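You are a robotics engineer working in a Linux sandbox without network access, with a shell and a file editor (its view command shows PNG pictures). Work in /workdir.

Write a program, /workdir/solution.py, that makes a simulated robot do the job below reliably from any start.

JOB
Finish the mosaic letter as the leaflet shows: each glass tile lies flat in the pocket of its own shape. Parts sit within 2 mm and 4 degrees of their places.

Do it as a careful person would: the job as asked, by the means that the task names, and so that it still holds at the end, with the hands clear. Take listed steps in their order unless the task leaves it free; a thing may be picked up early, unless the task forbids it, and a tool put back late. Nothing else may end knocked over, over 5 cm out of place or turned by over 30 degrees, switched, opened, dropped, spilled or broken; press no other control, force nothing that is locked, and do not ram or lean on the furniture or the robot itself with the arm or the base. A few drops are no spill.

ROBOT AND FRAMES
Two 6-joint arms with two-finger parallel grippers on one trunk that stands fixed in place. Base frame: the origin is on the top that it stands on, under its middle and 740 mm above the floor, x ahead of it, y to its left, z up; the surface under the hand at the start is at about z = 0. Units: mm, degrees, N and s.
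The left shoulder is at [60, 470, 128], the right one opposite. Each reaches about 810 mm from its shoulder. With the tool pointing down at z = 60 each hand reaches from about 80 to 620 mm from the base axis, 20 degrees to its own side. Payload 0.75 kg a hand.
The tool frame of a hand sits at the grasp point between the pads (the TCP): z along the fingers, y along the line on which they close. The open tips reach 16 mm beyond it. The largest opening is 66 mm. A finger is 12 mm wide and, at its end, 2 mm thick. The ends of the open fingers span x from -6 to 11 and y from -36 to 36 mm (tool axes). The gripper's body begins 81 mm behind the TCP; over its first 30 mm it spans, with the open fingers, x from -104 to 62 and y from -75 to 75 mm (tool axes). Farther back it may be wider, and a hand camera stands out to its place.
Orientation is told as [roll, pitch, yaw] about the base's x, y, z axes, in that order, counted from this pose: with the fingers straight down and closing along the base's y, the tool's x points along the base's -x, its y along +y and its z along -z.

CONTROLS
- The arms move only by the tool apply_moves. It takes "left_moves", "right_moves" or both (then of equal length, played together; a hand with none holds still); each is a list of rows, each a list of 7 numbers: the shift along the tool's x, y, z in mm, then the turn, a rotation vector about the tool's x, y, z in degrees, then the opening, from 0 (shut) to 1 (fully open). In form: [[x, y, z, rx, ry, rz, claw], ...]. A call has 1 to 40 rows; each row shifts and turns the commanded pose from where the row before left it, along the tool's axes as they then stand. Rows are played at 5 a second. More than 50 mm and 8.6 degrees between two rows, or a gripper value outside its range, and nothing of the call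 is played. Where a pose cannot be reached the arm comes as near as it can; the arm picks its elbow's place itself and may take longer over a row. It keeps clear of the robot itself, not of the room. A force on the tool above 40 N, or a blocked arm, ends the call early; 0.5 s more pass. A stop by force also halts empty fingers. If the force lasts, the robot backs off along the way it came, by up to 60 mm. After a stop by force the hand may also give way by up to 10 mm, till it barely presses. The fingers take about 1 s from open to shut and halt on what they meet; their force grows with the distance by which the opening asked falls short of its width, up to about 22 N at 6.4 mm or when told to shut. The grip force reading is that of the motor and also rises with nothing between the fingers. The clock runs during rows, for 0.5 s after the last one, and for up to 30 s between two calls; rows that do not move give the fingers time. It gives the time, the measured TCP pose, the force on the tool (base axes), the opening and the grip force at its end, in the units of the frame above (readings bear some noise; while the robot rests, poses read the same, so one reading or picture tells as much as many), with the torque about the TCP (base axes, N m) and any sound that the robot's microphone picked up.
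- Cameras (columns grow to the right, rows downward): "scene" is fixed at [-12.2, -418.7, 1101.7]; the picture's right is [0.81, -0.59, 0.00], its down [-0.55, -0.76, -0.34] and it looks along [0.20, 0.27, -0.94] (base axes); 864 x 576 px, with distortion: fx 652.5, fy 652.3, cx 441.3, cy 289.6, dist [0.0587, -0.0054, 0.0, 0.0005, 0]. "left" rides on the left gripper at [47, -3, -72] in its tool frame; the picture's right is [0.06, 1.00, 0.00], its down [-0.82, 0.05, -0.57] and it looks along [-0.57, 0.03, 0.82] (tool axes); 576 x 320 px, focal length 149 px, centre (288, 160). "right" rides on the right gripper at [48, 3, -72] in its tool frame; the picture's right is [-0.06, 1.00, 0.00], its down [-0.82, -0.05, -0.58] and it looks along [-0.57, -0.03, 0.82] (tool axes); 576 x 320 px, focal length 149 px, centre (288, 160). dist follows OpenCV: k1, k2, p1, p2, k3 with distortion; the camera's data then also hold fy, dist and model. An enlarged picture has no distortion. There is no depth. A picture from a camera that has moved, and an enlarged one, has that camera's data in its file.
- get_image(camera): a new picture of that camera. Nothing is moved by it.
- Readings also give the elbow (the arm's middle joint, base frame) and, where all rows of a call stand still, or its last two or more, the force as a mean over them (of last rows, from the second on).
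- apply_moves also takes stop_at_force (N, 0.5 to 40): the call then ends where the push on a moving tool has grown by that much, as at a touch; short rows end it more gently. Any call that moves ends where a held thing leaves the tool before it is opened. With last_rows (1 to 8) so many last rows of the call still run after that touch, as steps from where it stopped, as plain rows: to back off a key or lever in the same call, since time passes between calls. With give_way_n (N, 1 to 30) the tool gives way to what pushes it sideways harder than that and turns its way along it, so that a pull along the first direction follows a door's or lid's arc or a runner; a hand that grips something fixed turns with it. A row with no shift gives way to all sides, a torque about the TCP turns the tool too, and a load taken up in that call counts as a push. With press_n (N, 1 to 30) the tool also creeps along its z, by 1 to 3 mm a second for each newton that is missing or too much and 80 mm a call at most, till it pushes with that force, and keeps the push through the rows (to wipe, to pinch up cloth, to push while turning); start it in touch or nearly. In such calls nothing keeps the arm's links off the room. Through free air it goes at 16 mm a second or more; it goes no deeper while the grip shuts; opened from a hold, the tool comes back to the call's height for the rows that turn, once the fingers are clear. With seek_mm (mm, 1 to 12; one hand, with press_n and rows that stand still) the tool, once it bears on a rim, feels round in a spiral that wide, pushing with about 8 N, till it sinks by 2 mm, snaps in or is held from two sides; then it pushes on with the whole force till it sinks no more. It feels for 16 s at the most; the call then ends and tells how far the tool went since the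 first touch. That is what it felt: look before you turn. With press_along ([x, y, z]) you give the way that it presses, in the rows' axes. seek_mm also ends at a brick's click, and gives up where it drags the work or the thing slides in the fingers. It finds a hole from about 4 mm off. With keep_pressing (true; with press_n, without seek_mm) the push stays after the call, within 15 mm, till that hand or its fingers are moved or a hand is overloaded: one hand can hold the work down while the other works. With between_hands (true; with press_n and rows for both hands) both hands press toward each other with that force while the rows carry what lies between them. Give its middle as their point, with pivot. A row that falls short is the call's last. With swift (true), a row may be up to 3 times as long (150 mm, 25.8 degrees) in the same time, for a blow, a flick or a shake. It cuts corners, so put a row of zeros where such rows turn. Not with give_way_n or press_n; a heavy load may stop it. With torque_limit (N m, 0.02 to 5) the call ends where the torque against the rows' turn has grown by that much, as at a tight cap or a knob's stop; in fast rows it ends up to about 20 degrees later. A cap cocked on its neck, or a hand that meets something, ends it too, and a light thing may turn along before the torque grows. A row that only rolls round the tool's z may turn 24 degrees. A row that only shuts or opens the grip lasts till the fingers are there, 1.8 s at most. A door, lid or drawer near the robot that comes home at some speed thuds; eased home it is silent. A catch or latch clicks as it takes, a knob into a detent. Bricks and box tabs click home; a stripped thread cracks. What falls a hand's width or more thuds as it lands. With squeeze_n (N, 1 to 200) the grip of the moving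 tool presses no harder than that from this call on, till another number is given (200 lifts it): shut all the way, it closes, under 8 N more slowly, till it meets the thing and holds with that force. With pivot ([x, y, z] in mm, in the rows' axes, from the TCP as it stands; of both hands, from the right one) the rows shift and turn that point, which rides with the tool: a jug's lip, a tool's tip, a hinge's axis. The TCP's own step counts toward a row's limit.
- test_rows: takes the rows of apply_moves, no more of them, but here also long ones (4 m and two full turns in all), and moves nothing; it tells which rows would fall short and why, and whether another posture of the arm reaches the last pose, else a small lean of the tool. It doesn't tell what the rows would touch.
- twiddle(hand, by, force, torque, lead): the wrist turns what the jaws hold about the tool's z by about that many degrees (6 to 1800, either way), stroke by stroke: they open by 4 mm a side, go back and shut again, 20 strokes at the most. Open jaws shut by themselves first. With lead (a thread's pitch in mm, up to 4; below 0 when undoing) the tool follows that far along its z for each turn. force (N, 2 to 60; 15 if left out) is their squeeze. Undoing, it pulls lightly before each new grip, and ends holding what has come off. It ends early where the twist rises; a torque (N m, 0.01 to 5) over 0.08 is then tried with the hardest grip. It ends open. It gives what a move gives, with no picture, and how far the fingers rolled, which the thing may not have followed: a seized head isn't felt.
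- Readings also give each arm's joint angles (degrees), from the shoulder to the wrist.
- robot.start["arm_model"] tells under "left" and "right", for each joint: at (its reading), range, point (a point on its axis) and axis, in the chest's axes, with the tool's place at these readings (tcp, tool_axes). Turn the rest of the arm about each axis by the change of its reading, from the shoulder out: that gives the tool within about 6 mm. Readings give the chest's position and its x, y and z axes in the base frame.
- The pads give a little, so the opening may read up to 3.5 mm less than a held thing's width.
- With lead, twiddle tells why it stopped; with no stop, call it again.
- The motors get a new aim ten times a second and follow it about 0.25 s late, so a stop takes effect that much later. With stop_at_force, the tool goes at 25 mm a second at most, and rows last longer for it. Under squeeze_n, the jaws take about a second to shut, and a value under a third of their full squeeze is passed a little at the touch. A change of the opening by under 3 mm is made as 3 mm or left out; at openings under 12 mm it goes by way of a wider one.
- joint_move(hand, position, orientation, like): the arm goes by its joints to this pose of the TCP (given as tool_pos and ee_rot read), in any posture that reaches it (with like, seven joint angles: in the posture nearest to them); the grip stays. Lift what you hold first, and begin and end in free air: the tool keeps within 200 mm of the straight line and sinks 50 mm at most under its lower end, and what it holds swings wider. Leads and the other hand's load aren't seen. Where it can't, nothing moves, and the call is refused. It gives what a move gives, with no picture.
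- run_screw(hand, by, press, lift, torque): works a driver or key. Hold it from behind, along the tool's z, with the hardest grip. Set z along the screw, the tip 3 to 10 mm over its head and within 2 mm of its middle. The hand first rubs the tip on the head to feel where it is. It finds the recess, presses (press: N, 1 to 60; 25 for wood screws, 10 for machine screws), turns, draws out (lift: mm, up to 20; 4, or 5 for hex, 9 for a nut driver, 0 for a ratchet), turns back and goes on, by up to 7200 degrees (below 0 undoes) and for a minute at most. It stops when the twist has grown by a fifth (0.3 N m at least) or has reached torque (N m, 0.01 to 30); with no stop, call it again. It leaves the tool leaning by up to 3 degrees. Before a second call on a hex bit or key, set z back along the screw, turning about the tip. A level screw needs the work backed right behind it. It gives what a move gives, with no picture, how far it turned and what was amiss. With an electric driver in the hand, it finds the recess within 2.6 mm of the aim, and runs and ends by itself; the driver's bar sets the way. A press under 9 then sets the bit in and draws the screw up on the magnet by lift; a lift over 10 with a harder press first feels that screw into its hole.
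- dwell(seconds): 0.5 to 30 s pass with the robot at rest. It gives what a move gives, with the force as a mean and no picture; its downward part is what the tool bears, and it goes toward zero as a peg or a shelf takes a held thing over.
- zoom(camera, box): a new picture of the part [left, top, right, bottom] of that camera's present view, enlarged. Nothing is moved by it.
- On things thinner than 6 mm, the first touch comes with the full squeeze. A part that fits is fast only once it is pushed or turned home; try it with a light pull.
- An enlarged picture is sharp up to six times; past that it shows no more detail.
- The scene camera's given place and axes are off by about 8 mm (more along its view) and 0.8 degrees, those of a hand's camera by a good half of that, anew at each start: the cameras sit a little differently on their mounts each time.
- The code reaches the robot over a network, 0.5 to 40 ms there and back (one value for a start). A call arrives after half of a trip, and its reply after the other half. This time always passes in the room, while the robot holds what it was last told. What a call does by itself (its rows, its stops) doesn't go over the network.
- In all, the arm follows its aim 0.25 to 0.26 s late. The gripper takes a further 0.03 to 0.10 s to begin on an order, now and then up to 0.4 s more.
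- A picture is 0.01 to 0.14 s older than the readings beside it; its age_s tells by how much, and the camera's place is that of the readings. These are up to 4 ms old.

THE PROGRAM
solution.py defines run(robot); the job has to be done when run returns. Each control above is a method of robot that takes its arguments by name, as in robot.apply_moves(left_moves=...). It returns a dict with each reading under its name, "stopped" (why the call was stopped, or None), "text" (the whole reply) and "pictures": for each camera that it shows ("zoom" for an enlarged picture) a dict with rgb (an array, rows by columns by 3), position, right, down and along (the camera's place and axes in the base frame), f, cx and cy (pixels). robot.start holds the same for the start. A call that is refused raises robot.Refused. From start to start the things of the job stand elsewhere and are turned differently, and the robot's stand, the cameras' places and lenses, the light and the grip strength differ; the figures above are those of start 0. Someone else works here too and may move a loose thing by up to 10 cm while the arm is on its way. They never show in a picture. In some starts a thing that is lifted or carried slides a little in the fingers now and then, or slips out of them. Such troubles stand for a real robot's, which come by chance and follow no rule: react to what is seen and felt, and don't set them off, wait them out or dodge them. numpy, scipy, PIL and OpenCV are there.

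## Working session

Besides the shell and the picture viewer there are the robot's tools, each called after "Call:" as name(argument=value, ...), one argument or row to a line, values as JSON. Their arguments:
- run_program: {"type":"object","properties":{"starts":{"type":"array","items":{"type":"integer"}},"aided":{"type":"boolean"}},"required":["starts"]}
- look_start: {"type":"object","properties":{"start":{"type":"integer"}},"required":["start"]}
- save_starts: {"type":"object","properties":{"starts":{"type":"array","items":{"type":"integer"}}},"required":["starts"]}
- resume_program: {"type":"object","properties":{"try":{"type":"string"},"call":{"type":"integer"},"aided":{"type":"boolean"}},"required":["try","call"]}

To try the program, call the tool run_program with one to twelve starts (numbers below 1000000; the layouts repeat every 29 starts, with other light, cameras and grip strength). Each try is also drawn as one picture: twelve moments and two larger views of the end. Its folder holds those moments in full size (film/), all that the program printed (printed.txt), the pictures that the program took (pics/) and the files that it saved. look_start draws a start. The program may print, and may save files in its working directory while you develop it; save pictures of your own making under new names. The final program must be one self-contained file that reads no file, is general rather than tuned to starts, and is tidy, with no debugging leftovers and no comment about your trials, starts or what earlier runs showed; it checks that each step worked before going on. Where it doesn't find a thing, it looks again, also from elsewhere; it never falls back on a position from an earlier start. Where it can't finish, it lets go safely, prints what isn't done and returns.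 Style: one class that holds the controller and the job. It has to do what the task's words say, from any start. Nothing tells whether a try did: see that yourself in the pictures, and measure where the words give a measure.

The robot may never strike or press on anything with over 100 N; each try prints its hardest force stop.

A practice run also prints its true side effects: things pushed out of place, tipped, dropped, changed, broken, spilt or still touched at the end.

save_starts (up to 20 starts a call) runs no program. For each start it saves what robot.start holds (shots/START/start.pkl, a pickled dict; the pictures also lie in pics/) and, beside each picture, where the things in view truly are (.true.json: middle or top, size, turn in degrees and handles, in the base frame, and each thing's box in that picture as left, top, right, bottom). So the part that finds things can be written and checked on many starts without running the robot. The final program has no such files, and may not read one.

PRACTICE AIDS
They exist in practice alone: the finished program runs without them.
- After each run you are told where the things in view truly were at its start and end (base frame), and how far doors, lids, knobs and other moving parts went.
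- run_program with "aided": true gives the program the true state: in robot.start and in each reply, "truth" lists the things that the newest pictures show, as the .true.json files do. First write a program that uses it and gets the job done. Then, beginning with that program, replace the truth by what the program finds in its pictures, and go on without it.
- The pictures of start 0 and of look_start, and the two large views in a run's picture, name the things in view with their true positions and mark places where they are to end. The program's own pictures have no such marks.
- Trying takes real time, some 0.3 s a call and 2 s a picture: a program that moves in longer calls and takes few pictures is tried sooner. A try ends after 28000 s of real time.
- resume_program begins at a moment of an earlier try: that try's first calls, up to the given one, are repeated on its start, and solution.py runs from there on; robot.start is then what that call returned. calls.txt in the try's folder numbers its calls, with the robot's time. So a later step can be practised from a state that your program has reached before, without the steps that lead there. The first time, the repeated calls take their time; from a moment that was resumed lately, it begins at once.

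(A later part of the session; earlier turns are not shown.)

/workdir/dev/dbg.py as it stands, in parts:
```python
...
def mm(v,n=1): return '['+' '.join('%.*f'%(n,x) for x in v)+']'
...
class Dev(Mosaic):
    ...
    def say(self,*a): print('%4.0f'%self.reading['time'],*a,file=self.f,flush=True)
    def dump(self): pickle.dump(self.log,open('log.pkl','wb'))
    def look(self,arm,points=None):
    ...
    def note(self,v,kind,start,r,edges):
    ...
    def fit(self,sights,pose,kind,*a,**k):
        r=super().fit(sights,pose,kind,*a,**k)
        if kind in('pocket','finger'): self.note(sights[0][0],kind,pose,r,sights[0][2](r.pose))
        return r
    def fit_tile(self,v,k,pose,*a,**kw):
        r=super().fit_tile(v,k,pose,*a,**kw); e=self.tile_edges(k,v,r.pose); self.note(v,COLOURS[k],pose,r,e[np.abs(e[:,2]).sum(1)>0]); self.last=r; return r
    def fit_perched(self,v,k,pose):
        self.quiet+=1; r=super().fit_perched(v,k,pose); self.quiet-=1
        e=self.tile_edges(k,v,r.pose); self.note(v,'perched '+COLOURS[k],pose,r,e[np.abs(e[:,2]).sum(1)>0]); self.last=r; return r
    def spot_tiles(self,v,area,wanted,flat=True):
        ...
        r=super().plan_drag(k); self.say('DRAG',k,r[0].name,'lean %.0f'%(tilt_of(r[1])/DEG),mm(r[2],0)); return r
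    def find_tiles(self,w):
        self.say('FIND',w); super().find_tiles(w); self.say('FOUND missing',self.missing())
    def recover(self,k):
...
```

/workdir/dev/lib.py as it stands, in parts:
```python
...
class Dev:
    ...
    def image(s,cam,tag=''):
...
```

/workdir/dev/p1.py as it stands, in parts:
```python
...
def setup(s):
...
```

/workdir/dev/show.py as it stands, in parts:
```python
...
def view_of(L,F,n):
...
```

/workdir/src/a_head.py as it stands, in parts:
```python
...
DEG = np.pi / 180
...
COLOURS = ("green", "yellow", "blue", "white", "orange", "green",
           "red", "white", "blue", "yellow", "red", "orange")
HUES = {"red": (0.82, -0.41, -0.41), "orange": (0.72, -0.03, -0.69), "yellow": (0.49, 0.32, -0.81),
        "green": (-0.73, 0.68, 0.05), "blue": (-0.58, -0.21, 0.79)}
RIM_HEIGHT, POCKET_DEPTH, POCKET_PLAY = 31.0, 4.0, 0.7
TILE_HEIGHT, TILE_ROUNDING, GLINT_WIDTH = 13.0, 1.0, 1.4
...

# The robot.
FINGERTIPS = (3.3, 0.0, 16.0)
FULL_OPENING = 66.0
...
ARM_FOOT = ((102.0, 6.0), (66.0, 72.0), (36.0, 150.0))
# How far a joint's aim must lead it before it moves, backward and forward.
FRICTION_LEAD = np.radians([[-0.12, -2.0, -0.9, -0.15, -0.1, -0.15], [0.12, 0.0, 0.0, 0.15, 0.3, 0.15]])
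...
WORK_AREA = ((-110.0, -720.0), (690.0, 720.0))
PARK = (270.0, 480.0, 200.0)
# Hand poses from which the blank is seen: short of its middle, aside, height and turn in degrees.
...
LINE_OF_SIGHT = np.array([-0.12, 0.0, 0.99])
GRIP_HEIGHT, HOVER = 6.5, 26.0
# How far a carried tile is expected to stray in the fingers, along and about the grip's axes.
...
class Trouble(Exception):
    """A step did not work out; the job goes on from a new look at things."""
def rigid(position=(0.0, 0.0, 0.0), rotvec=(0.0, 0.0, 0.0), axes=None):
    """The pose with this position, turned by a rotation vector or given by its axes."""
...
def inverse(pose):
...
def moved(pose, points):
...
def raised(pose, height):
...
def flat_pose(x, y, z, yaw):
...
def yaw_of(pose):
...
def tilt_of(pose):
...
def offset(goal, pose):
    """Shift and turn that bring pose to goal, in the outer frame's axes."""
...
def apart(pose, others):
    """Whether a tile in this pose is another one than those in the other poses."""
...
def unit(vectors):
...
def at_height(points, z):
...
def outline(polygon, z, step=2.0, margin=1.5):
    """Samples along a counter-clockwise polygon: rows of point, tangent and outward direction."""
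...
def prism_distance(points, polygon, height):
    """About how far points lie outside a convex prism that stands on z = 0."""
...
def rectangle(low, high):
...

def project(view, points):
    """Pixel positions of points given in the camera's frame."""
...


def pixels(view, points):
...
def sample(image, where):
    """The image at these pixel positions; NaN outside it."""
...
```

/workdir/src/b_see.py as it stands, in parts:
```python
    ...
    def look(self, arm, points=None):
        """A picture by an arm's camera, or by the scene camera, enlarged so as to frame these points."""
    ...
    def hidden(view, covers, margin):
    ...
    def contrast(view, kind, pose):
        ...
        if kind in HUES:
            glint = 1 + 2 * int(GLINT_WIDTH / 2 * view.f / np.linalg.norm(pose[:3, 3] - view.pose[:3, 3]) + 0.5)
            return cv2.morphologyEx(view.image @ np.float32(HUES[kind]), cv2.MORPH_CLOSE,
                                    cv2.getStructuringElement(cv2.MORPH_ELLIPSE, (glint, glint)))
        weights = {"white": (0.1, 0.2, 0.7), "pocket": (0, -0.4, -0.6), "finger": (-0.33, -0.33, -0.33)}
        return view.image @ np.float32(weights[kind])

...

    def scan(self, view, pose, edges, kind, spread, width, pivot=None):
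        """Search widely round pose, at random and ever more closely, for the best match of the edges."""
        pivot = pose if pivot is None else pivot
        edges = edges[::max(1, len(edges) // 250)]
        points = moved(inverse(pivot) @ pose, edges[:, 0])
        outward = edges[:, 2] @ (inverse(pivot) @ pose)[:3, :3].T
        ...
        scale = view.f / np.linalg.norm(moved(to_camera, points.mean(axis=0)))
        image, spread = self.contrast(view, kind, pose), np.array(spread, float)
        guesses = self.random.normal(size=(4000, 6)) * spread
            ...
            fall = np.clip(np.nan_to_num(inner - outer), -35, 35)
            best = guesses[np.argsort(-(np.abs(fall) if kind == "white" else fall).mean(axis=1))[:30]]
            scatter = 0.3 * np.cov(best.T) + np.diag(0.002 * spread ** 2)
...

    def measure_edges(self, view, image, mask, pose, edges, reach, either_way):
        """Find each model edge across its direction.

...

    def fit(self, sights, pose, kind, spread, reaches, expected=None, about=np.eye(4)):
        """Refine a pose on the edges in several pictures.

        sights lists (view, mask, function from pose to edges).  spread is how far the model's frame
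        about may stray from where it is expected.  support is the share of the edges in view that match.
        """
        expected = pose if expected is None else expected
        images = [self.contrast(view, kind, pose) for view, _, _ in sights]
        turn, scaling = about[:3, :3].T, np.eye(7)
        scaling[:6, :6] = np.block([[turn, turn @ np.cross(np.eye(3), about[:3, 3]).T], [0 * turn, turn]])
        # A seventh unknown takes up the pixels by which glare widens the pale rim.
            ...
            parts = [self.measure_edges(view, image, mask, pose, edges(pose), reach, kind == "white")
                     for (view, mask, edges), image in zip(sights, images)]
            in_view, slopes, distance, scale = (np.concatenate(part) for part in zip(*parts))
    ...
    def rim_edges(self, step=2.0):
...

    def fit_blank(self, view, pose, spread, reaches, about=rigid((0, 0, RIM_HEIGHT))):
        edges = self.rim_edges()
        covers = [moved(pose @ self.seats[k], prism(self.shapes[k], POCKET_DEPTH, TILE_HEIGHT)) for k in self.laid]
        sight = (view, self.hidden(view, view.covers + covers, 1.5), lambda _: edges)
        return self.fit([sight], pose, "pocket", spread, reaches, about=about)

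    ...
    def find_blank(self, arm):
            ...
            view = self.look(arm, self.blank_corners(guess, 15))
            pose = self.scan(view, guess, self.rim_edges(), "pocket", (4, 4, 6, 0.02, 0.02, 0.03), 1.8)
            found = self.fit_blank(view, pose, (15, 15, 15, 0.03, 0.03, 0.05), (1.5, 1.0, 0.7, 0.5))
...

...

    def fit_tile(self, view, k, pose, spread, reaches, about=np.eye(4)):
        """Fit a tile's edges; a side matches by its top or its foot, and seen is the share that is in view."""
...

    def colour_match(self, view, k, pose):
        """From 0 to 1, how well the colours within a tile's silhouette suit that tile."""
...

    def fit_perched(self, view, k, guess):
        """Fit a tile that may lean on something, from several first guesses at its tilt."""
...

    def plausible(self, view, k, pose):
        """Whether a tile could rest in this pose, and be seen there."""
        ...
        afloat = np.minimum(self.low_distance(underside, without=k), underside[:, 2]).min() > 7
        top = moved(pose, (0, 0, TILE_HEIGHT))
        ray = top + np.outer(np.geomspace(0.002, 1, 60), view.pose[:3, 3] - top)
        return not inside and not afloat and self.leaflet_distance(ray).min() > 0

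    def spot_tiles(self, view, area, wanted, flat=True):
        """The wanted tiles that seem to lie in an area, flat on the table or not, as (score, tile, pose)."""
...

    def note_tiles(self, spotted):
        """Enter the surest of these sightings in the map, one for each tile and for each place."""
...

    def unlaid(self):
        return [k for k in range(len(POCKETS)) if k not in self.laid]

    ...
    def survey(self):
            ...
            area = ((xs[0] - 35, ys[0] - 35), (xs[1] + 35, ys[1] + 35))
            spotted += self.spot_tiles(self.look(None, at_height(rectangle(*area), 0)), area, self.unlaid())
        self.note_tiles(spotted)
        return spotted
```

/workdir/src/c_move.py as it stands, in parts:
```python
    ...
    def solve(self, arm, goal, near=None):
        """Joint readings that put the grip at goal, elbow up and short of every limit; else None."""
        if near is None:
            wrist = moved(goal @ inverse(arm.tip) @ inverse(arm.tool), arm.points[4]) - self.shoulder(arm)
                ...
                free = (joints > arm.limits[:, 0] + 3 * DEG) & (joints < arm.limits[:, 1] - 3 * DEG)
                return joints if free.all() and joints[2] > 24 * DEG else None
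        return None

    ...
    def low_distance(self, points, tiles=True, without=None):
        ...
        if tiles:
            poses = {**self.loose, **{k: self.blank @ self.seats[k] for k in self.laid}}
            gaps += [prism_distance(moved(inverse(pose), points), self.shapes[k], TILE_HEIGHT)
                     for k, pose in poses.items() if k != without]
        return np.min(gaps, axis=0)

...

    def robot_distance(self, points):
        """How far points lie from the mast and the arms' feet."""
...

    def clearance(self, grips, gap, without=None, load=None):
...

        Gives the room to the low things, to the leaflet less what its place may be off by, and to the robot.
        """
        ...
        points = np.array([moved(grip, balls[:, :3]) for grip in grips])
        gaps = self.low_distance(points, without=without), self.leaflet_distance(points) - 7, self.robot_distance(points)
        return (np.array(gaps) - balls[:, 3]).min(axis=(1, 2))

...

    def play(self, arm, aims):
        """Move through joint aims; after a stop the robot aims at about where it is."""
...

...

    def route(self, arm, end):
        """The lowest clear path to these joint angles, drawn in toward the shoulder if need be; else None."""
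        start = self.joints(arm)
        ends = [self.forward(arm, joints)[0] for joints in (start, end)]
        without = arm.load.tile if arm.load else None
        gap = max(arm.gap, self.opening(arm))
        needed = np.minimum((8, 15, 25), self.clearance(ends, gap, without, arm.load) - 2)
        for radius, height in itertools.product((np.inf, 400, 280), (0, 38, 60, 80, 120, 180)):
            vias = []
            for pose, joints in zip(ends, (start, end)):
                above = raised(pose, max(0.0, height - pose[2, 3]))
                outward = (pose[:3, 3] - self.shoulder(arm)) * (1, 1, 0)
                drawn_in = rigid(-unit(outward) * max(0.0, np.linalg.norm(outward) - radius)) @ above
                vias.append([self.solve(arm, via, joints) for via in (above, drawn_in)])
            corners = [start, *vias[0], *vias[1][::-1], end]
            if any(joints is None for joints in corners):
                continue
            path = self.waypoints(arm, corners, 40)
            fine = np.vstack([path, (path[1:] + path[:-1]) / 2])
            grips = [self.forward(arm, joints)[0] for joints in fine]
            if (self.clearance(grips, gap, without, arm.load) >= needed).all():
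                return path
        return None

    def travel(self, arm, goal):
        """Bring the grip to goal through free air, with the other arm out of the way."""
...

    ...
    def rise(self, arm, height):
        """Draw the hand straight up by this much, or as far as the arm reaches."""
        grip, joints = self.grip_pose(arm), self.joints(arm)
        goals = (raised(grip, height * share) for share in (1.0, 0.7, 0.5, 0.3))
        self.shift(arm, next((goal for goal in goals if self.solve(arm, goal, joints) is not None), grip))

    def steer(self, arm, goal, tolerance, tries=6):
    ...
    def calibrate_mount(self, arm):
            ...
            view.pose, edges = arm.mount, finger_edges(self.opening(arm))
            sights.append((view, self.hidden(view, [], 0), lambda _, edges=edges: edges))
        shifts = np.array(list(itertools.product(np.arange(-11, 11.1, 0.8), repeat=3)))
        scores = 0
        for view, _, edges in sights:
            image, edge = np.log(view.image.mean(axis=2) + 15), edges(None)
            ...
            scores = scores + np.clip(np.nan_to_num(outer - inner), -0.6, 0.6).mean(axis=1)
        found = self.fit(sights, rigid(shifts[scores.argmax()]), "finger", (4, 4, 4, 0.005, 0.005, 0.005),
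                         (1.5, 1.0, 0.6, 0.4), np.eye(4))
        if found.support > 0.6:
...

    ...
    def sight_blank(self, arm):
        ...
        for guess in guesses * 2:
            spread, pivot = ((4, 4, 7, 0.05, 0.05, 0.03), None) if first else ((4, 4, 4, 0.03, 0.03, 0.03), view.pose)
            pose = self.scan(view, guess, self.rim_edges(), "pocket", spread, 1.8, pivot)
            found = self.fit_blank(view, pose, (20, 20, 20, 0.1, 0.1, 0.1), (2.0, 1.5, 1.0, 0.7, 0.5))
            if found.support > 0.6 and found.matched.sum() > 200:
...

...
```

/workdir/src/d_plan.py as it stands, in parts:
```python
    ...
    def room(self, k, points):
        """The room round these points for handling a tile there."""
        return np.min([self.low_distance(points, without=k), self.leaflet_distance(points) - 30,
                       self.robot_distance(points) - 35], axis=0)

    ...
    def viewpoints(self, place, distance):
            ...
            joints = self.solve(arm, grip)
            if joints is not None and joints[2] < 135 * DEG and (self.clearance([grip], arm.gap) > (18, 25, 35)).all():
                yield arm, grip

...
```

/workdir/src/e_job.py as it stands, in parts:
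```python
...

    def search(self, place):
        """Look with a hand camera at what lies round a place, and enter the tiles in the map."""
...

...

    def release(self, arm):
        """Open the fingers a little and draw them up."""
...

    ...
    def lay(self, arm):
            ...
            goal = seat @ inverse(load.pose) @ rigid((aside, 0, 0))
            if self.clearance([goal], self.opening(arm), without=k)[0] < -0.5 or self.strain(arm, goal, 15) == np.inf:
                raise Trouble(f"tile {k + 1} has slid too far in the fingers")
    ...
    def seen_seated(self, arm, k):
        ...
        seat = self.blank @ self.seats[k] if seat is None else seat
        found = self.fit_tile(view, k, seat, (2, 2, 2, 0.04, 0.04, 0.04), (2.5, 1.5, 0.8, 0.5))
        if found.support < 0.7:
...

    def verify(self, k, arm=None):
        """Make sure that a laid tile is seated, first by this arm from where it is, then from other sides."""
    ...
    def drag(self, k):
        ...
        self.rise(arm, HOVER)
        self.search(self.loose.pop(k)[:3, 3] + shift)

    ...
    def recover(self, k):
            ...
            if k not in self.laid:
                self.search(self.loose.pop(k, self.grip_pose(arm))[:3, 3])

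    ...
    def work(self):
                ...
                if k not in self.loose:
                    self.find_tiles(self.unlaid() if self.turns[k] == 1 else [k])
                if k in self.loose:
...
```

View /workdir/dev/view/s.png

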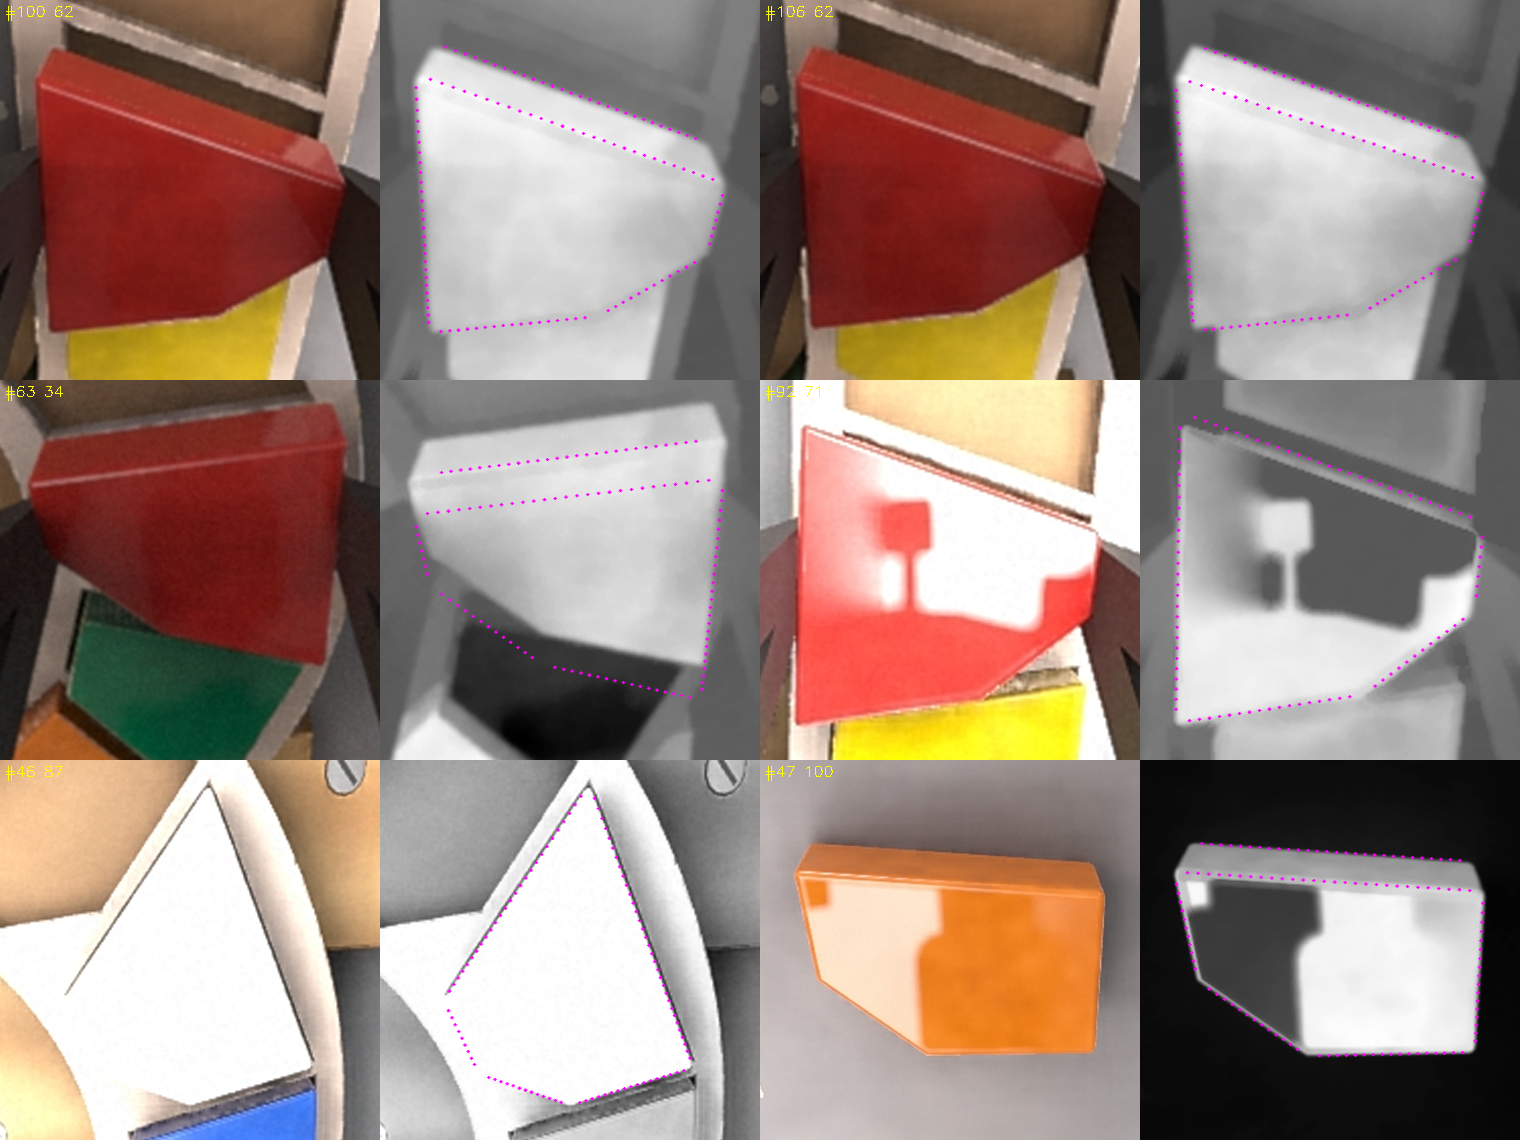

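```bash
cd /workdir && python3 - <<'EOF'
s=open('src/b_see.py').read()
s=s.replace('''            glint = 1 + 2 * int(GLINT_WIDTH / 2 * view.f / np.linalg.norm(pose[:3, 3] - view.pose[:3, 3]) + 0.5)
            return cv2.morphologyEx(view.image @ np.float32(HUES[kind]), cv2.MORPH_CLOSE,
                                    cv2.getStructuringElement(cv2.MORPH_ELLIPSE, (glint, glint)))
''','''            hue = np.float32(HUES[kind])
            like, unlike = view.image @ hue, np.abs(view.image @ np.cross(hue, np.float32([0.577] * 3)))
            like -= np.clip(1.5 * unlike - 0.5 * like - 5, 0, np.maximum(like, 0))
            glint = GLINT_WIDTH * view.f / np.linalg.norm(pose[:3, 3] - view.pose[:3, 3])
            return cv2.morphologyEx(like, cv2.MORPH_CLOSE, disc(glint / 2))
''')
# scan is for the blank alone now
s=s.replace('''    def scan(self, view, pose, edges, kind, spread, width, pivot=None):
        """Search widely round pose, at random and ever more closely, for the best match of the edges."""
        pivot = pose if pivot is None else pivot
        edges = edges[::max(1, len(edges) // 250)]
''','''    def scan_blank(self, view, pose, spread, pivot):
        """Search widely round pose, at random and ever more closely, for the best match of the blank's edges."""
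        edges, width = self.rim_edges()[::4], 1.8
''')
s=s.replace('self.contrast(view, kind, pose), np.array(spread, float)','self.contrast(view, "pocket", pose), np.array(spread, float)')
s=s.replace('np.argsort(-(np.abs(fall) if kind == "white" else fall).mean(axis=1))','np.argsort(-fall.mean(axis=1))')
s=s.replace('self.scan(view, guess, self.rim_edges(), "pocket", (4, 4, 6, 0.02, 0.02, 0.03), 1.8)','self.scan_blank(view, guess, (4, 4, 6, 0.02, 0.02, 0.03), guess)')
# move scan_blank to the blank's section
i=s.index('    def scan_blank('); j=s.index('    def measure_edges(')
scan=s[i:j]; s=s[:i]+s[j:]
s=s.replace('    def fit_blank(',scan+'    def fit_blank(')

# fit takes prepared images
s=s.replace('''    def fit(self, sights, pose, kind, spread, reaches, expected=None, about=np.eye(4)):
        """Refine a pose on the edges in several pictures.

        sights lists (view, mask, function from pose to edges).  spread is how far the model's frame
        about may stray from where it is expected.  support is the share of the edges in view that match.
        """
        expected = pose if expected is None else expected
        images = [self.contrast(view, kind, pose) for view, _, _ in sights]
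        turn, scaling = about[:3, :3].T, np.eye(7)
''','''    def fit(self, sights, pose, kind, spread, reaches, about=np.eye(4)):
        """Refine a pose on the edges in several pictures.

        sights lists (view, contrast image, mask, function from pose to edges).  spread is how far the model's
        frame about may stray from the first guess.  support is the share of the edges in view that match.
        """
        expected, turn, scaling = pose, about[:3, :3].T, np.eye(7)
''')
s=s.replace("for (view, mask, edges), image in zip(sights, images)]","for view, image, mask, edges in sights]")
s=s.replace('''        sight = (view, self.hidden(view, view.covers + covers, 1.5), lambda _: edges)
        return self.fit([sight], pose, "pocket", spread, reaches, about=about)''','''        sight = view, self.contrast(view, "pocket", pose), self.hidden(view, view.covers + covers, 1.5), lambda _: edges
        return self.fit([sight], pose, "pocket", spread, reaches, about)''')
i=s.index('    def fit_tile('); j=s.index('    def colour_match(')
s=s[:i]+'''    def fit_tile(self, view, k, guesses, spread, reaches=(3.0, 2.0, 1.2, 0.8, 0.5), about=np.eye(4)):
        """Fit a tile's edges from each of the first guesses, and give the best fit.

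        A side matches by its top or by its foot; seen is the share of the outline that is in view.
        """
        sight = (view, self.contrast(view, COLOURS[k], guesses[0]), self.hidden(view, view.covers, 1.0),
                 lambda pose: self.tile_edges(k, view, pose))
        fits = [self.fit([sight], guess, COLOURS[k], spread, reaches, about) for guess in guesses]
        for found in fits:
            matched, in_view = (flags.reshape(2, -1).any(axis=0) for flags in (found.matched, found.in_view))
            found.support, found.seen = matched.sum() / max(in_view.sum(), 1), in_view.mean()
        return max(fits, key=lambda found: found.support + 0.5 * found.matched.mean() - 0.1 * tilt_of(found.pose))

    def fit_perched(self, view, k, guesses):
        """Fit a tile that may lean on something, trying several tilts about each guess."""
        top = rigid((0, 0, TILE_HEIGHT))
        tilts = [(0, 0, 0)] + [(0.4 * np.cos(way), 0.4 * np.sin(way), 0) for way in np.arange(5) * 72 * DEG]
        guesses = [guess @ top @ rigid(rotvec=tilt) @ inverse(top) for guess in guesses for tilt in tilts]
        found = self.fit_tile(view, k, guesses, (8, 8, 10, 0.1, 0.1, 0.2), (6.0, 4.0, 3.0, 2.0, 1.2), top)
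        return self.fit_tile(view, k, [found.pose], (10, 10, 15, 0.3, 0.3, 0.3), about=top)

'''+s[j:]
i=s.index('    def fit_perched(self, view, k, guess):'); j=s.index('    def plausible(')
s=s[:i]+s[j:]
i=s.index('    def spot_tiles('); j=s.index('    def note_tiles(')
s=s[:i]+'''    def match_tiles(self, view, area, wanted, floor, count):
        """Rough poses of these tiles lying level at the height floor in an area, as (share that matches, tile, pose)."""
        shapes = [outline(self.shapes[k], 0, 6.0, 3.0) for k in wanted]
        return [(share, wanted[index], flat_pose(x, y, floor, yaw)) for index, x, y, yaw, share
                in self.match_outlines(view, area, shapes, floor, floor + TILE_HEIGHT - 1, count)]

    def rating(self, view, k, found):
        """A factor from 0 to 1 for a sighting, by its colour, by how much of it is in view and by its place."""
        return self.plausible(view, k, found.pose) * min(1.0, found.seen + 0.15) \\
            * (0.6 + 0.4 * self.colour_match(view, k, found.pose))

    def spot_tiles(self, view, area):
        """The unlaid tiles that seem to lie flat on the table in an area, as (score, tile, pose)."""
        spotted = []
        for share, k, pose in self.match_tiles(view, area, self.unlaid(), 0.0, 5):
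            if share > 0.4 and self.colour_match(view, k, pose) > 0:
                found = self.fit_tile(view, k, [pose], (5, 5, 1, 0.003, 0.003, 0.2), (3.0, 2.0, 1.2, 0.8))
                spotted.append(((share + found.support) / 2 * self.rating(view, k, found), k,
                                flat_pose(*found.pose[:2, 3], 0, yaw_of(found.pose))))
        return spotted

    def spot_fallen(self, view, area, k):
        """Sightings of a tile lying anyhow in an area, from the patches of its colour that nothing accounts for."""
        floor = 0.7 * RIM_HEIGHT
        ground = np.stack(np.meshgrid(*(np.arange(a, b, 2.0) for a, b in zip(*area))), axis=-1)
        where = pixels(view, at_height(ground, floor + TILE_HEIGHT))
        known = [self.tile_corners(j, pose) for j, pose in self.tile_poses().items() if COLOURS[j] == COLOURS[k]]
        colour = self.contrast(view, COLOURS[k], rigid((*np.mean(area, axis=0), floor)))
        colour[self.hidden(view, view.covers + known, 0) > 0] = np.nan
        patches = cv2.GaussianBlur(cv2.erode(np.nan_to_num(sample(colour, where), nan=-50), disc(4)), (0, 0), 3)
        spotted = []
        for _ in range(10):
            middle = ground.reshape(-1, 2)[patches.argmax()]
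            patches[np.linalg.norm(ground - middle, axis=-1) < 25] = -np.inf
            guesses = [flat_pose(*middle, floor, yaw) for yaw in np.arange(15) * 24 * DEG]
            if max(self.colour_match(view, k, guess) for guess in guesses[::4]) > 0.3 \\
                    and self.in_sight(view, guesses[0]):
                found = self.fit_perched(view, k, guesses)
                spotted.append((found.support * self.rating(view, k, found), k, found.pose))
                if spotted[-1][0] > 0.9 or len(spotted) == 4:
                    break
        return spotted

'''+s[j:]
s=s.replace('''        top = moved(pose, (0, 0, TILE_HEIGHT))
        ray = top + np.outer(np.geomspace(0.002, 1, 60), view.pose[:3, 3] - top)
        return not inside and not afloat and self.leaflet_distance(ray).min() > 0
''','''        return not inside and not afloat and self.in_sight(view, pose)
''')
s=s.replace('''    def plausible(''','''    def in_sight(self, view, pose):
        """Whether the leaflet, which has tiles printed on it, leaves the view of a tile in this pose free."""
        top = moved(pose, (0, 0, TILE_HEIGHT))
        return self.leaflet_distance(top + np.outer(np.geomspace(0.002, 1, 60), view.pose[:3, 3] - top)).min() > 0

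    def plausible(''')
s=s.replace('''    def unlaid(self):''','''    def tile_poses(self):
        return {**self.loose, **{k: self.blank @ self.seats[k] for k in self.laid}}

    def unlaid(self):''')
s=s.replace(", area, self.unlaid())\n        self.note_tiles(spotted)",", area)\n        self.note_tiles(spotted)")
open('src/b_see.py','w').write(s)

a=open('src/a_head.py').read()
a=a.replace('''def project(view''','''def disc(radius):
    return cv2.getStructuringElement(cv2.MORPH_ELLIPSE, (1 + 2 * round(radius),) * 2)


def project(view''')
a=a.replace('''
# The robot.''','''# The bench, in the blank's frame: a wall bounds it on the left, and its far corners are kept for supplies.
WALL_Y, SUPPLIES, SUPPLIES_HEIGHT = 710.0, ((240.0, 510.0), (400.0, 710.0)), 190.0

# The robot.''')
a=a.replace('''# How far a joint's aim must''','''# The upper arm's length, and the half width and half thickness of its top.
UPPER_ARM = (300.0, 35.0, 30.0)
# How far a joint's aim must''')
a=a.replace("PARK = (270.0, 480.0, 200.0)","PARK = (290.0, 450.0, 200.0)")
a=a.replace("GRIP_HEIGHT, HOVER = 6.5, 26.0","GRIP_HEIGHT, HOVER = 7.2, 26.0")
open('src/a_head.py','w').write(a)

c=open('src/c_move.py').read()
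c=c.replace('''        """Joint readings that put the grip at goal, elbow up and short of every limit; else None."""
        if near is None:''','''        """Joint readings that put the grip at goal, elbow up and short of every limit and the wall; else None."""
        if near is None:''')
c=c.replace('''                return joints if free.all() and joints[2] > 24 * DEG else None
''','''                bent = joints[2] > min(24 * DEG, near[2] - 2 * DEG)
                return joints if free.all() and bent and self.elbow_room(arm, joints) > 4 else None
''')
c=c.replace('''            poses = {**self.loose, **{k: self.blank @ self.seats[k] for k in self.laid}}
''','')
c=c.replace("for k, pose in poses.items() if k != without]","for k, pose in self.tile_poses().items() if k != without]")
c=c.replace('''    def robot_distance(self''','''    def tall_distance(self, points):
        """How far points lie from the wall, the supplies and the leaflet, less what its place may be off by."""
        x, y, z = np.moveaxis(moved(inverse(self.blank), points), -1, 0)
        supplies = prism_distance(np.stack([x, np.abs(y), z], axis=-1), rectangle(*SUPPLIES), SUPPLIES_HEIGHT)
        return np.min([WALL_Y - y, supplies, self.leaflet_distance(points) - 7], axis=0)

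    def elbow_room(self, arm, joints):
        """How far the top of the upper arm, which leans back as the hand draws in, stays from the wall."""
        if self.blank is None:
            return np.inf
        waist, pitch = (joints + arm.errors)[:2]
        length, width, thickness = UPPER_ARM
        aside = length * np.sin(pitch) * np.sin(waist * arm.axes[0, 2]) + width * abs(np.cos(waist)) + thickness
        return WALL_Y - moved(inverse(self.blank), self.shoulder(arm))[1] - aside

    def robot_distance(self''')
c=c.replace("Gives the room to the low things, to the leaflet less what its place may be off by, and to the robot.","Gives the room to the low things, to the tall things and to the robot.")
c=c.replace("self.leaflet_distance(points) - 7, self.robot_distance(points)\n","self.tall_distance(points), self.robot_distance(points)\n")
i=c.index('    def route(self'); j=c.index('    def travel(self')
c=c[:i]+'''    def route(self, arm, end):
        """The lowest clear path to these joint angles, nearer to the shoulder or farther if need be; else None."""
        start = self.joints(arm)
        ends = [self.forward(arm, joints)[0] for joints in (start, end)]
        without = arm.load.tile if arm.load else None
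        gap = max(arm.gap, self.opening(arm))
        needed = np.minimum((8, 15, 25), self.clearance(ends, gap, without, arm.load) - 2)
        for radii, height in itertools.product(((0, np.inf), (0, 400), (320, 400), (0, 280)), (0, 38, 60, 80, 120, 180)):
            vias = []
            for pose, joints in zip(ends, (start, end)):
                above = raised(pose, max(0.0, height - pose[2, 3]))
                outward = (pose[:3, 3] - self.shoulder(arm)) * (1, 1, 0)
                radius = np.linalg.norm(outward)
                aside = rigid(unit(outward) * (np.clip(radius, *radii) - radius)) @ above
                vias.append([self.solve(arm, via, joints) for via in (above, aside)])
            corners = [joints for joints in (start, *vias[0], *vias[1][::-1], end) if joints is not None]
            path = self.waypoints(arm, corners, 40)
            fine = np.vstack([path, (path[1:] + path[:-1]) / 2])
            grips = [self.forward(arm, joints)[0] for joints in fine]
            if (self.clearance(grips, gap, without, arm.load) >= needed).all() \\
                    and min(self.elbow_room(arm, joints) for joints in fine) > min(4, self.elbow_room(arm, start) - 1):
                return path
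        return None

'''+c[j:]
c=c.replace('''        grip, joints = self.grip_pose(arm), self.joints(arm)
        goals = (raised(grip, height * share) for share in (1.0, 0.7, 0.5, 0.3))
        self.shift(arm, next((goal for goal in goals if self.solve(arm, goal, joints) is not None), grip))
''','''        for share in (1.0, 0.7, 0.5, 0.3):
            goal = raised(self.grip_pose(arm), height * share)
            if self.solve(arm, goal) is not None:
                self.shift(arm, goal)
                return
''')
c=c.replace("sights.append((view, self.hidden(view, [], 0), lambda _, edges=edges: edges))","sights.append((view, self.contrast(view, \"finger\", None), self.hidden(view, [], 0),\n                           lambda _, edges=edges: edges))")
c=c.replace("for view, _, edges in sights:","for view, _, _, edges in sights:")
c=c.replace('''        found = self.fit(sights, rigid(shifts[scores.argmax()]), "finger", (4, 4, 4, 0.005, 0.005, 0.005),
                         (1.5, 1.0, 0.6, 0.4), np.eye(4))''','''        found = self.fit(sights, rigid(shifts[scores.argmax()]), "finger", (4, 4, 4, 0.005, 0.005, 0.005),
                         (1.5, 1.0, 0.6, 0.4))''')
c=c.replace('''            spread, pivot = ((4, 4, 7, 0.05, 0.05, 0.03), None) if first else ((4, 4, 4, 0.03, 0.03, 0.03), view.pose)
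            pose = self.scan(view, guess, self.rim_edges(), "pocket", spread, 1.8, pivot)
''','''            spread, pivot = ((4, 4, 7, 0.05, 0.05, 0.03), guess) if first else ((4, 4, 4, 0.03, 0.03, 0.03), view.pose)
            pose = self.scan_blank(view, guess, spread, pivot)
''')
open('src/c_move.py','w').write(c)

p=open('src/d_plan.py').read()
p=p.replace("self.leaflet_distance(points) - 30","self.tall_distance(points) - 25")
p=p.replace('''            if joints is not None and joints[2] < 135 * DEG and (self.clearance([grip], arm.gap) > (18, 25, 35)).all():
''','''            if joints is not None and -30 * DEG < joints[0] < 105 * DEG and joints[2] < 130 * DEG \\
                    and (self.clearance([grip], FULL_OPENING) > (18, 25, 35)).all() and self.route(arm, joints) is not None:
''')
open('src/d_plan.py','w').write(p)

e=open('src/e_job.py').read()
i=e.index('    def search(self'); j=e.index('    def release(self')
e=e[:i]+'''    def search(self, place, fallen=None):
        """Look with a hand camera at what lies round a place, also for a fallen tile, and enter it in the map."""
        for arm, grip in itertools.islice(self.viewpoints(np.r_[place[:2], 0], 270), 1):
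            arm.gap = FULL_OPENING
            self.travel(arm, grip)
            area = place[:2] - 160, place[:2] + 160
            view = self.look(arm, at_height(rectangle(*area), 0))
            spotted = self.spot_tiles(view, area)
            self.note_tiles(spotted)
            if fallen in self.missing():
                self.note_tiles(spotted + self.spot_fallen(view, area, fallen))

    def search_round(self, place, k):
        """Look for a tile at a place, and then in a ring round it."""
        for step in ((0, 0), (80, 0), (-80, 0), (0, 80), (0, -80)):
            if k in self.missing():
                self.search(place[:2] + step, k)

    def find_tiles(self, wanted, fallen=None):
        """Get these tiles into the map: by the scene camera, then by the hands.

        These look first where a missing tile was glimpsed, then where the robot's dark parts hide the table.
        """
        for arm in self.arms:
            self.park(arm)
        glimpses = sorted(self.survey(), key=lambda sighting: -sighting[0])
        grid = self.blank[:2, 3] + self.random.uniform(-25, 25, 2) + list(itertools.product(*SEARCH_GRID))
        grid = grid[self.leaflet_distance(at_height(grid, 5)) > 0]
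        view, cell = self.look(None), list(itertools.product(range(-80, 81, 16), repeat=2))
        light = np.nan_to_num(sample(view.image.max(axis=2), pixels(view, at_height(grid[:, None] + cell, 0))))
        places, searched = list(grid[np.argsort(-(light < 0.6 * np.median(light)).mean(axis=1))]), []
        while places and set(wanted) & set(self.missing()):
            hints = [pose[:2, 3] for score, k, pose in glimpses
                     if score > 0.55 and k in self.missing() and apart(pose, self.loose.values())
                     and all(np.linalg.norm(pose[:2, 3] - place) > 60 for place in searched)]
            searched.append(hints[0] if hints else places.pop(0))
            self.search(searched[-1], fallen)

    def locate(self, arm, k):
        """Look closely at a tile where the map has it, and correct the map."""
        expected = self.loose[k]
        view = self.look(arm, self.tile_corners(k, expected, 25))
        area, floor = (expected[:2, 3] - 55, expected[:2, 3] + 55), expected[2, 3] * (expected[2, 3] > 3)
        guesses = [flat_pose(*expected[:2, 3], floor, yaw_of(expected))]
        guesses += [pose for _, _, pose in self.match_tiles(view, area, [k], floor, 3)]
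        found = self.fit_tile(view, k, guesses, (5, 5, 3 if floor else 0.7, 0.002, 0.002, 0.1))
        if found.support < 0.9 or floor:
            perched = self.fit_perched(view, k, [expected, found.pose])
            if perched.support > found.support + 0.08 and self.plausible(view, k, perched.pose):
                found = perched
        if found.support < 0.72 or found.seen < 0.5 or self.colour_match(view, k, found.pose) < 0.2:
            raise Trouble(f"tile {k + 1} is not where it was")
        level = found.pose[2, 3] < 2 and tilt_of(found.pose) < 4 * DEG
        self.loose[k] = flat_pose(*found.pose[:3, 3], yaw_of(found.pose)) if level else found.pose

    # ------------------------------------------------------- picking and laying

    def check_load(self, arm, view, load, spread):
        """Measure anew how a tile sits in the fingers, where it may have slid; spread is in the grip's axes."""
        k, grip, about = load.tile, self.grip_pose(arm), inverse(load.pose)
        found = self.fit_tile(view, k, [grip @ load.pose], spread, about=about)
        if found.support < 0.88:
            slides = itertools.product((0, -4, 4, -8, 8, -12, 12), (0, 4), (0, -0.2, 0.2))
            guesses = [grip @ rigid((x, 0, z), (0, swing, 0)) @ load.pose for x, z, swing in slides]
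            slid = self.fit_tile(view, k, guesses, (3, 0.5, 3, 0.005, 0.05, 0.03), about=about)
            found = slid if slid.support > max(0.8, found.support + 0.12) else found
        if found.support < 0.62:
            raise Trouble(f"tile {k + 1} does not sit in the fingers as it should")
        load.pose = inverse(grip) @ found.pose

    def grip(self, arm, k, grasp):
        """Bring the open fingers down beside a tile and shut them; gives the tile as it is seen to be held."""
        goal = self.loose[k] @ grasp.pose
        self.shift(arm, goal)
        if not self.steer(arm, goal, (1.0, 1.0, 0.6 * DEG, 1.5 * DEG)) \\
                and np.linalg.norm(offset(goal, self.grip_pose(arm))[:3]) > 3.5:
            raise Trouble(f"the fingers do not get down beside tile {k + 1}")
        self.set_gap(arm, 0)
        if not -5 < self.opening(arm) - grasp.width < 2.5:
            raise Trouble(f"the fingers missed tile {k + 1}")
        load = SimpleNamespace(tile=k, grasp=grasp, pose=inverse(self.grip_pose(arm)) @ self.loose[k])
        view = self.look(arm, self.tile_corners(k, self.loose[k], 8))
        self.check_load(arm, view, load, (2, 2, 0.6, 0.003, 0.003, 0.08))
        self.loose[k] = self.grip_pose(arm) @ load.pose
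        return load

    def pick(self, arm, k, grasp):
        """From above a tile: grip it, once more if the fingers sit too high or too low, and lift it."""
        self.steer(arm, raised(self.loose[k] @ grasp.pose, HOVER - 8), (1.5, 6.0, 1.0 * DEG, 2.0 * DEG), 3)
        load = self.grip(arm, k, grasp)
        if abs(inverse(load.pose)[2, 3] - grasp.pose[2, 3]) > 2.2:
            self.set_gap(arm, grasp.width + 8)
            load = self.grip(arm, k, grasp)
        arm.load = load
        del self.loose[k]
        self.rise(arm, HOVER)

'''+e[j:]
e=e.replace("without=k)[0] < -0.5 or","without=k)[0] < -1.0 or")
i=e.index("        found = self.fit_tile(view, k, seat, (2, 2, 2, 0.04"); j=e.index('    def verify(self')
e=e[:i]+'''        level = self.fit_tile(view, k, [seat], (1, 1, 0.1, 0.001, 0.001, 0.01), (2.0, 1.2, 0.8, 0.5))
        found = self.fit_tile(view, k, [level.pose, raised(seat, 3)], (2, 2, 2, 0.04, 0.04, 0.04))
        if found.support < 0.8:
            found = self.fit_perched(view, k, [seat])
        if found.support < 0.8 or found.support < level.support - 0.05:
            return level.support > 0.45 and self.colour_match(view, k, seat) > 0.3
        astray = moved(inverse(seat) @ found.pose, at_height(self.shapes[k], 0)) - at_height(self.shapes[k], 0)
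        return -POCKET_DEPTH < astray[:, 2].max() < POCKET_DEPTH / 2 and np.abs(astray[:, :2]).max() < 3.5

'''+e[j:]
e=e.replace("self.search(self.loose.pop(k)[:3, 3] + shift)","self.search_round(self.loose.pop(k)[:3, 3] + shift, k)")
e=e.replace("self.search(self.loose.pop(k, self.grip_pose(arm))[:3, 3])","self.search_round(self.loose.pop(k, self.grip_pose(arm))[:3, 3], k)")
e=e.replace("self.find_tiles(self.unlaid() if self.turns[k] == 1 else [k])","self.find_tiles(*((self.unlaid(), None) if self.turns[k] == 1 else ([k], k)))")
open('src/e_job.py','w').write(e)
a=open('src/a_head.py').read()
a=a.replace("PARK = (","# Places for the hand cameras to search, ahead of the blank and to its left.\nSEARCH_GRID = ((-220, -30, 160), (-470, -280, -95, 95, 280, 470))\nPARK = (")
open('src/a_head.py','w').write(a)

d=open('dev/dbg.py').read()
d=d.replace("sights[0][2](r.pose))","sights[0][3](r.pose))")
d=d.replace('''    def fit_tile(self,v,k,pose,*a,**kw):
        r=super().fit_tile(v,k,pose,*a,**kw); e=self.tile_edges(k,v,r.pose); self.note(v,COLOURS[k],pose,r''','''    def fit_tile(self,v,k,pose,*a,**kw):
        r=super().fit_tile(v,k,pose,*a,**kw); e=self.tile_edges(k,v,r.pose); self.note(v,COLOURS[k],pose[0],r''')
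d=d.replace("self.note(v,'perched '+COLOURS[k],pose,r","self.note(v,'perched '+COLOURS[k],pose[0],r")
i=d.index("    def spot_tiles("); j=d.index("    def play(")
d=d[:i]+'''    def spots(self,f,v,area,*a):
        self.quiet+=1; t=time.time(); r=f(v,area,*a); self.quiet-=1
        for s,k,p in r:
            if s>(.4 if a else .77): self.log.append(dict(ev='fit',n=v.n,kind=COLOURS[k],start=p,pose=p,m=int(s*100),v=k,edges=outline(self.shapes[k],13.)))
        self.say('  spot #%d'%v.n,mm((np.array(area[0])+area[1])/2,0),'FALLEN' if a else '',*['%d:%.2f(%.0f,%.0f%s)'%(k,s,*p[:2,3],',%.0f,t%.0f'%(p[2,3],tilt_of(p)/DEG) if a else '') for s,k,p in r if s>.68 or a],'%.0fs'%(time.time()-t)); return r
    def spot_tiles(self,*a): return self.spots(super().spot_tiles,*a)
    def spot_fallen(self,*a): return self.spots(super().spot_fallen,*a)
'''+d[j:]
d=d.replace('''    def find_tiles(self,w):
        self.say('FIND',w); super().find_tiles(w)''','''    def find_tiles(self,w,f=None):
        self.say('FIND',w); super().find_tiles(w,f)''')
d=d.replace("def dump(self): pickle.dump(self.log,open('log.pkl','wb'))","def dump(self): pickle.dump(self.log,open('log.pkl','wb')); pickle.dump([{k:v for k,v in vars(a).items() if k!='lens'} for a in self.arms],open('arms.pkl','wb'))")
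open('dev/dbg.py','w').write(d)
EOF
bash dev/build.sh dev/dbg.py dev/s3.py
cat > dev/t6.py <<'EOF'
from show import *
import p1,time
def state(run,n):
    L,F=load(run); m=p1.setup(int(run.split('start')[1])%29); v,e=view_of(L,F,n); m.blank,m.leaflet,m.loose,m.laid=e['blank'],e['leaflet'],dict(e['loose']),set(e['laid']); m.look=lambda *a:v
    m.grip_pose=lambda a:e['grip']; return m,v,e,L
if __name__=='__main__':
    m,v,e,L=state('018_start27',36); t=time.time()
    for s,k,p in m.spot_fallen(v,(np.array([181,-77])-160,np.array([181,-77])+160),0): print(s,p[:3,3].round(1),tilt_of(p)/DEG,time.time()-t)
    for k in (3,4,1): t=time.time(); print(k,[(round(s,2),p[:3,3].round()) for s,k,p in m.spot_fallen(v,(np.array([181,-77])-160,np.array([181,-77])+160),k)],time.time()-t)
EOF
cd dev; python3 t6.py
```

```text
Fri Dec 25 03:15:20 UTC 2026
0.0 [ 252.7 -112.9    4.4] 20.424487955827924 1.6530027389526367
0.21134208611079625 [183.1 -53.9  21.3] 2.176949470104774 1.6532514095306396
3 [(np.float64(0.0), array([ 335., -193.,   20.])), (np.float64(0.0), array([ 312., -186.,   27.])), (np.float64(0.0), array([ 335., -164.,   25.])), (np.float64(0.0), array([ 314., -162.,   21.]))] 3.2950351238250732
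4 [(np.float64(0.79), array([309., -98.,  37.])), (np.float64(0.0), array([236., -47.,  25.])), (np.float64(0.0), array([261., -88.,  46.])), (np.float64(0.33), array([305., -58.,  33.]))] 2.911973476409912
1 [(np.float64(0.0), array([311., -92.,  25.])), (np.float64(0.0), array([233., -50.,  27.])), (np.float64(0.0), array([266., -95.,  31.])), (np.float64(0.36), array([302., -42.,  29.]))] 2.923489570617676
```

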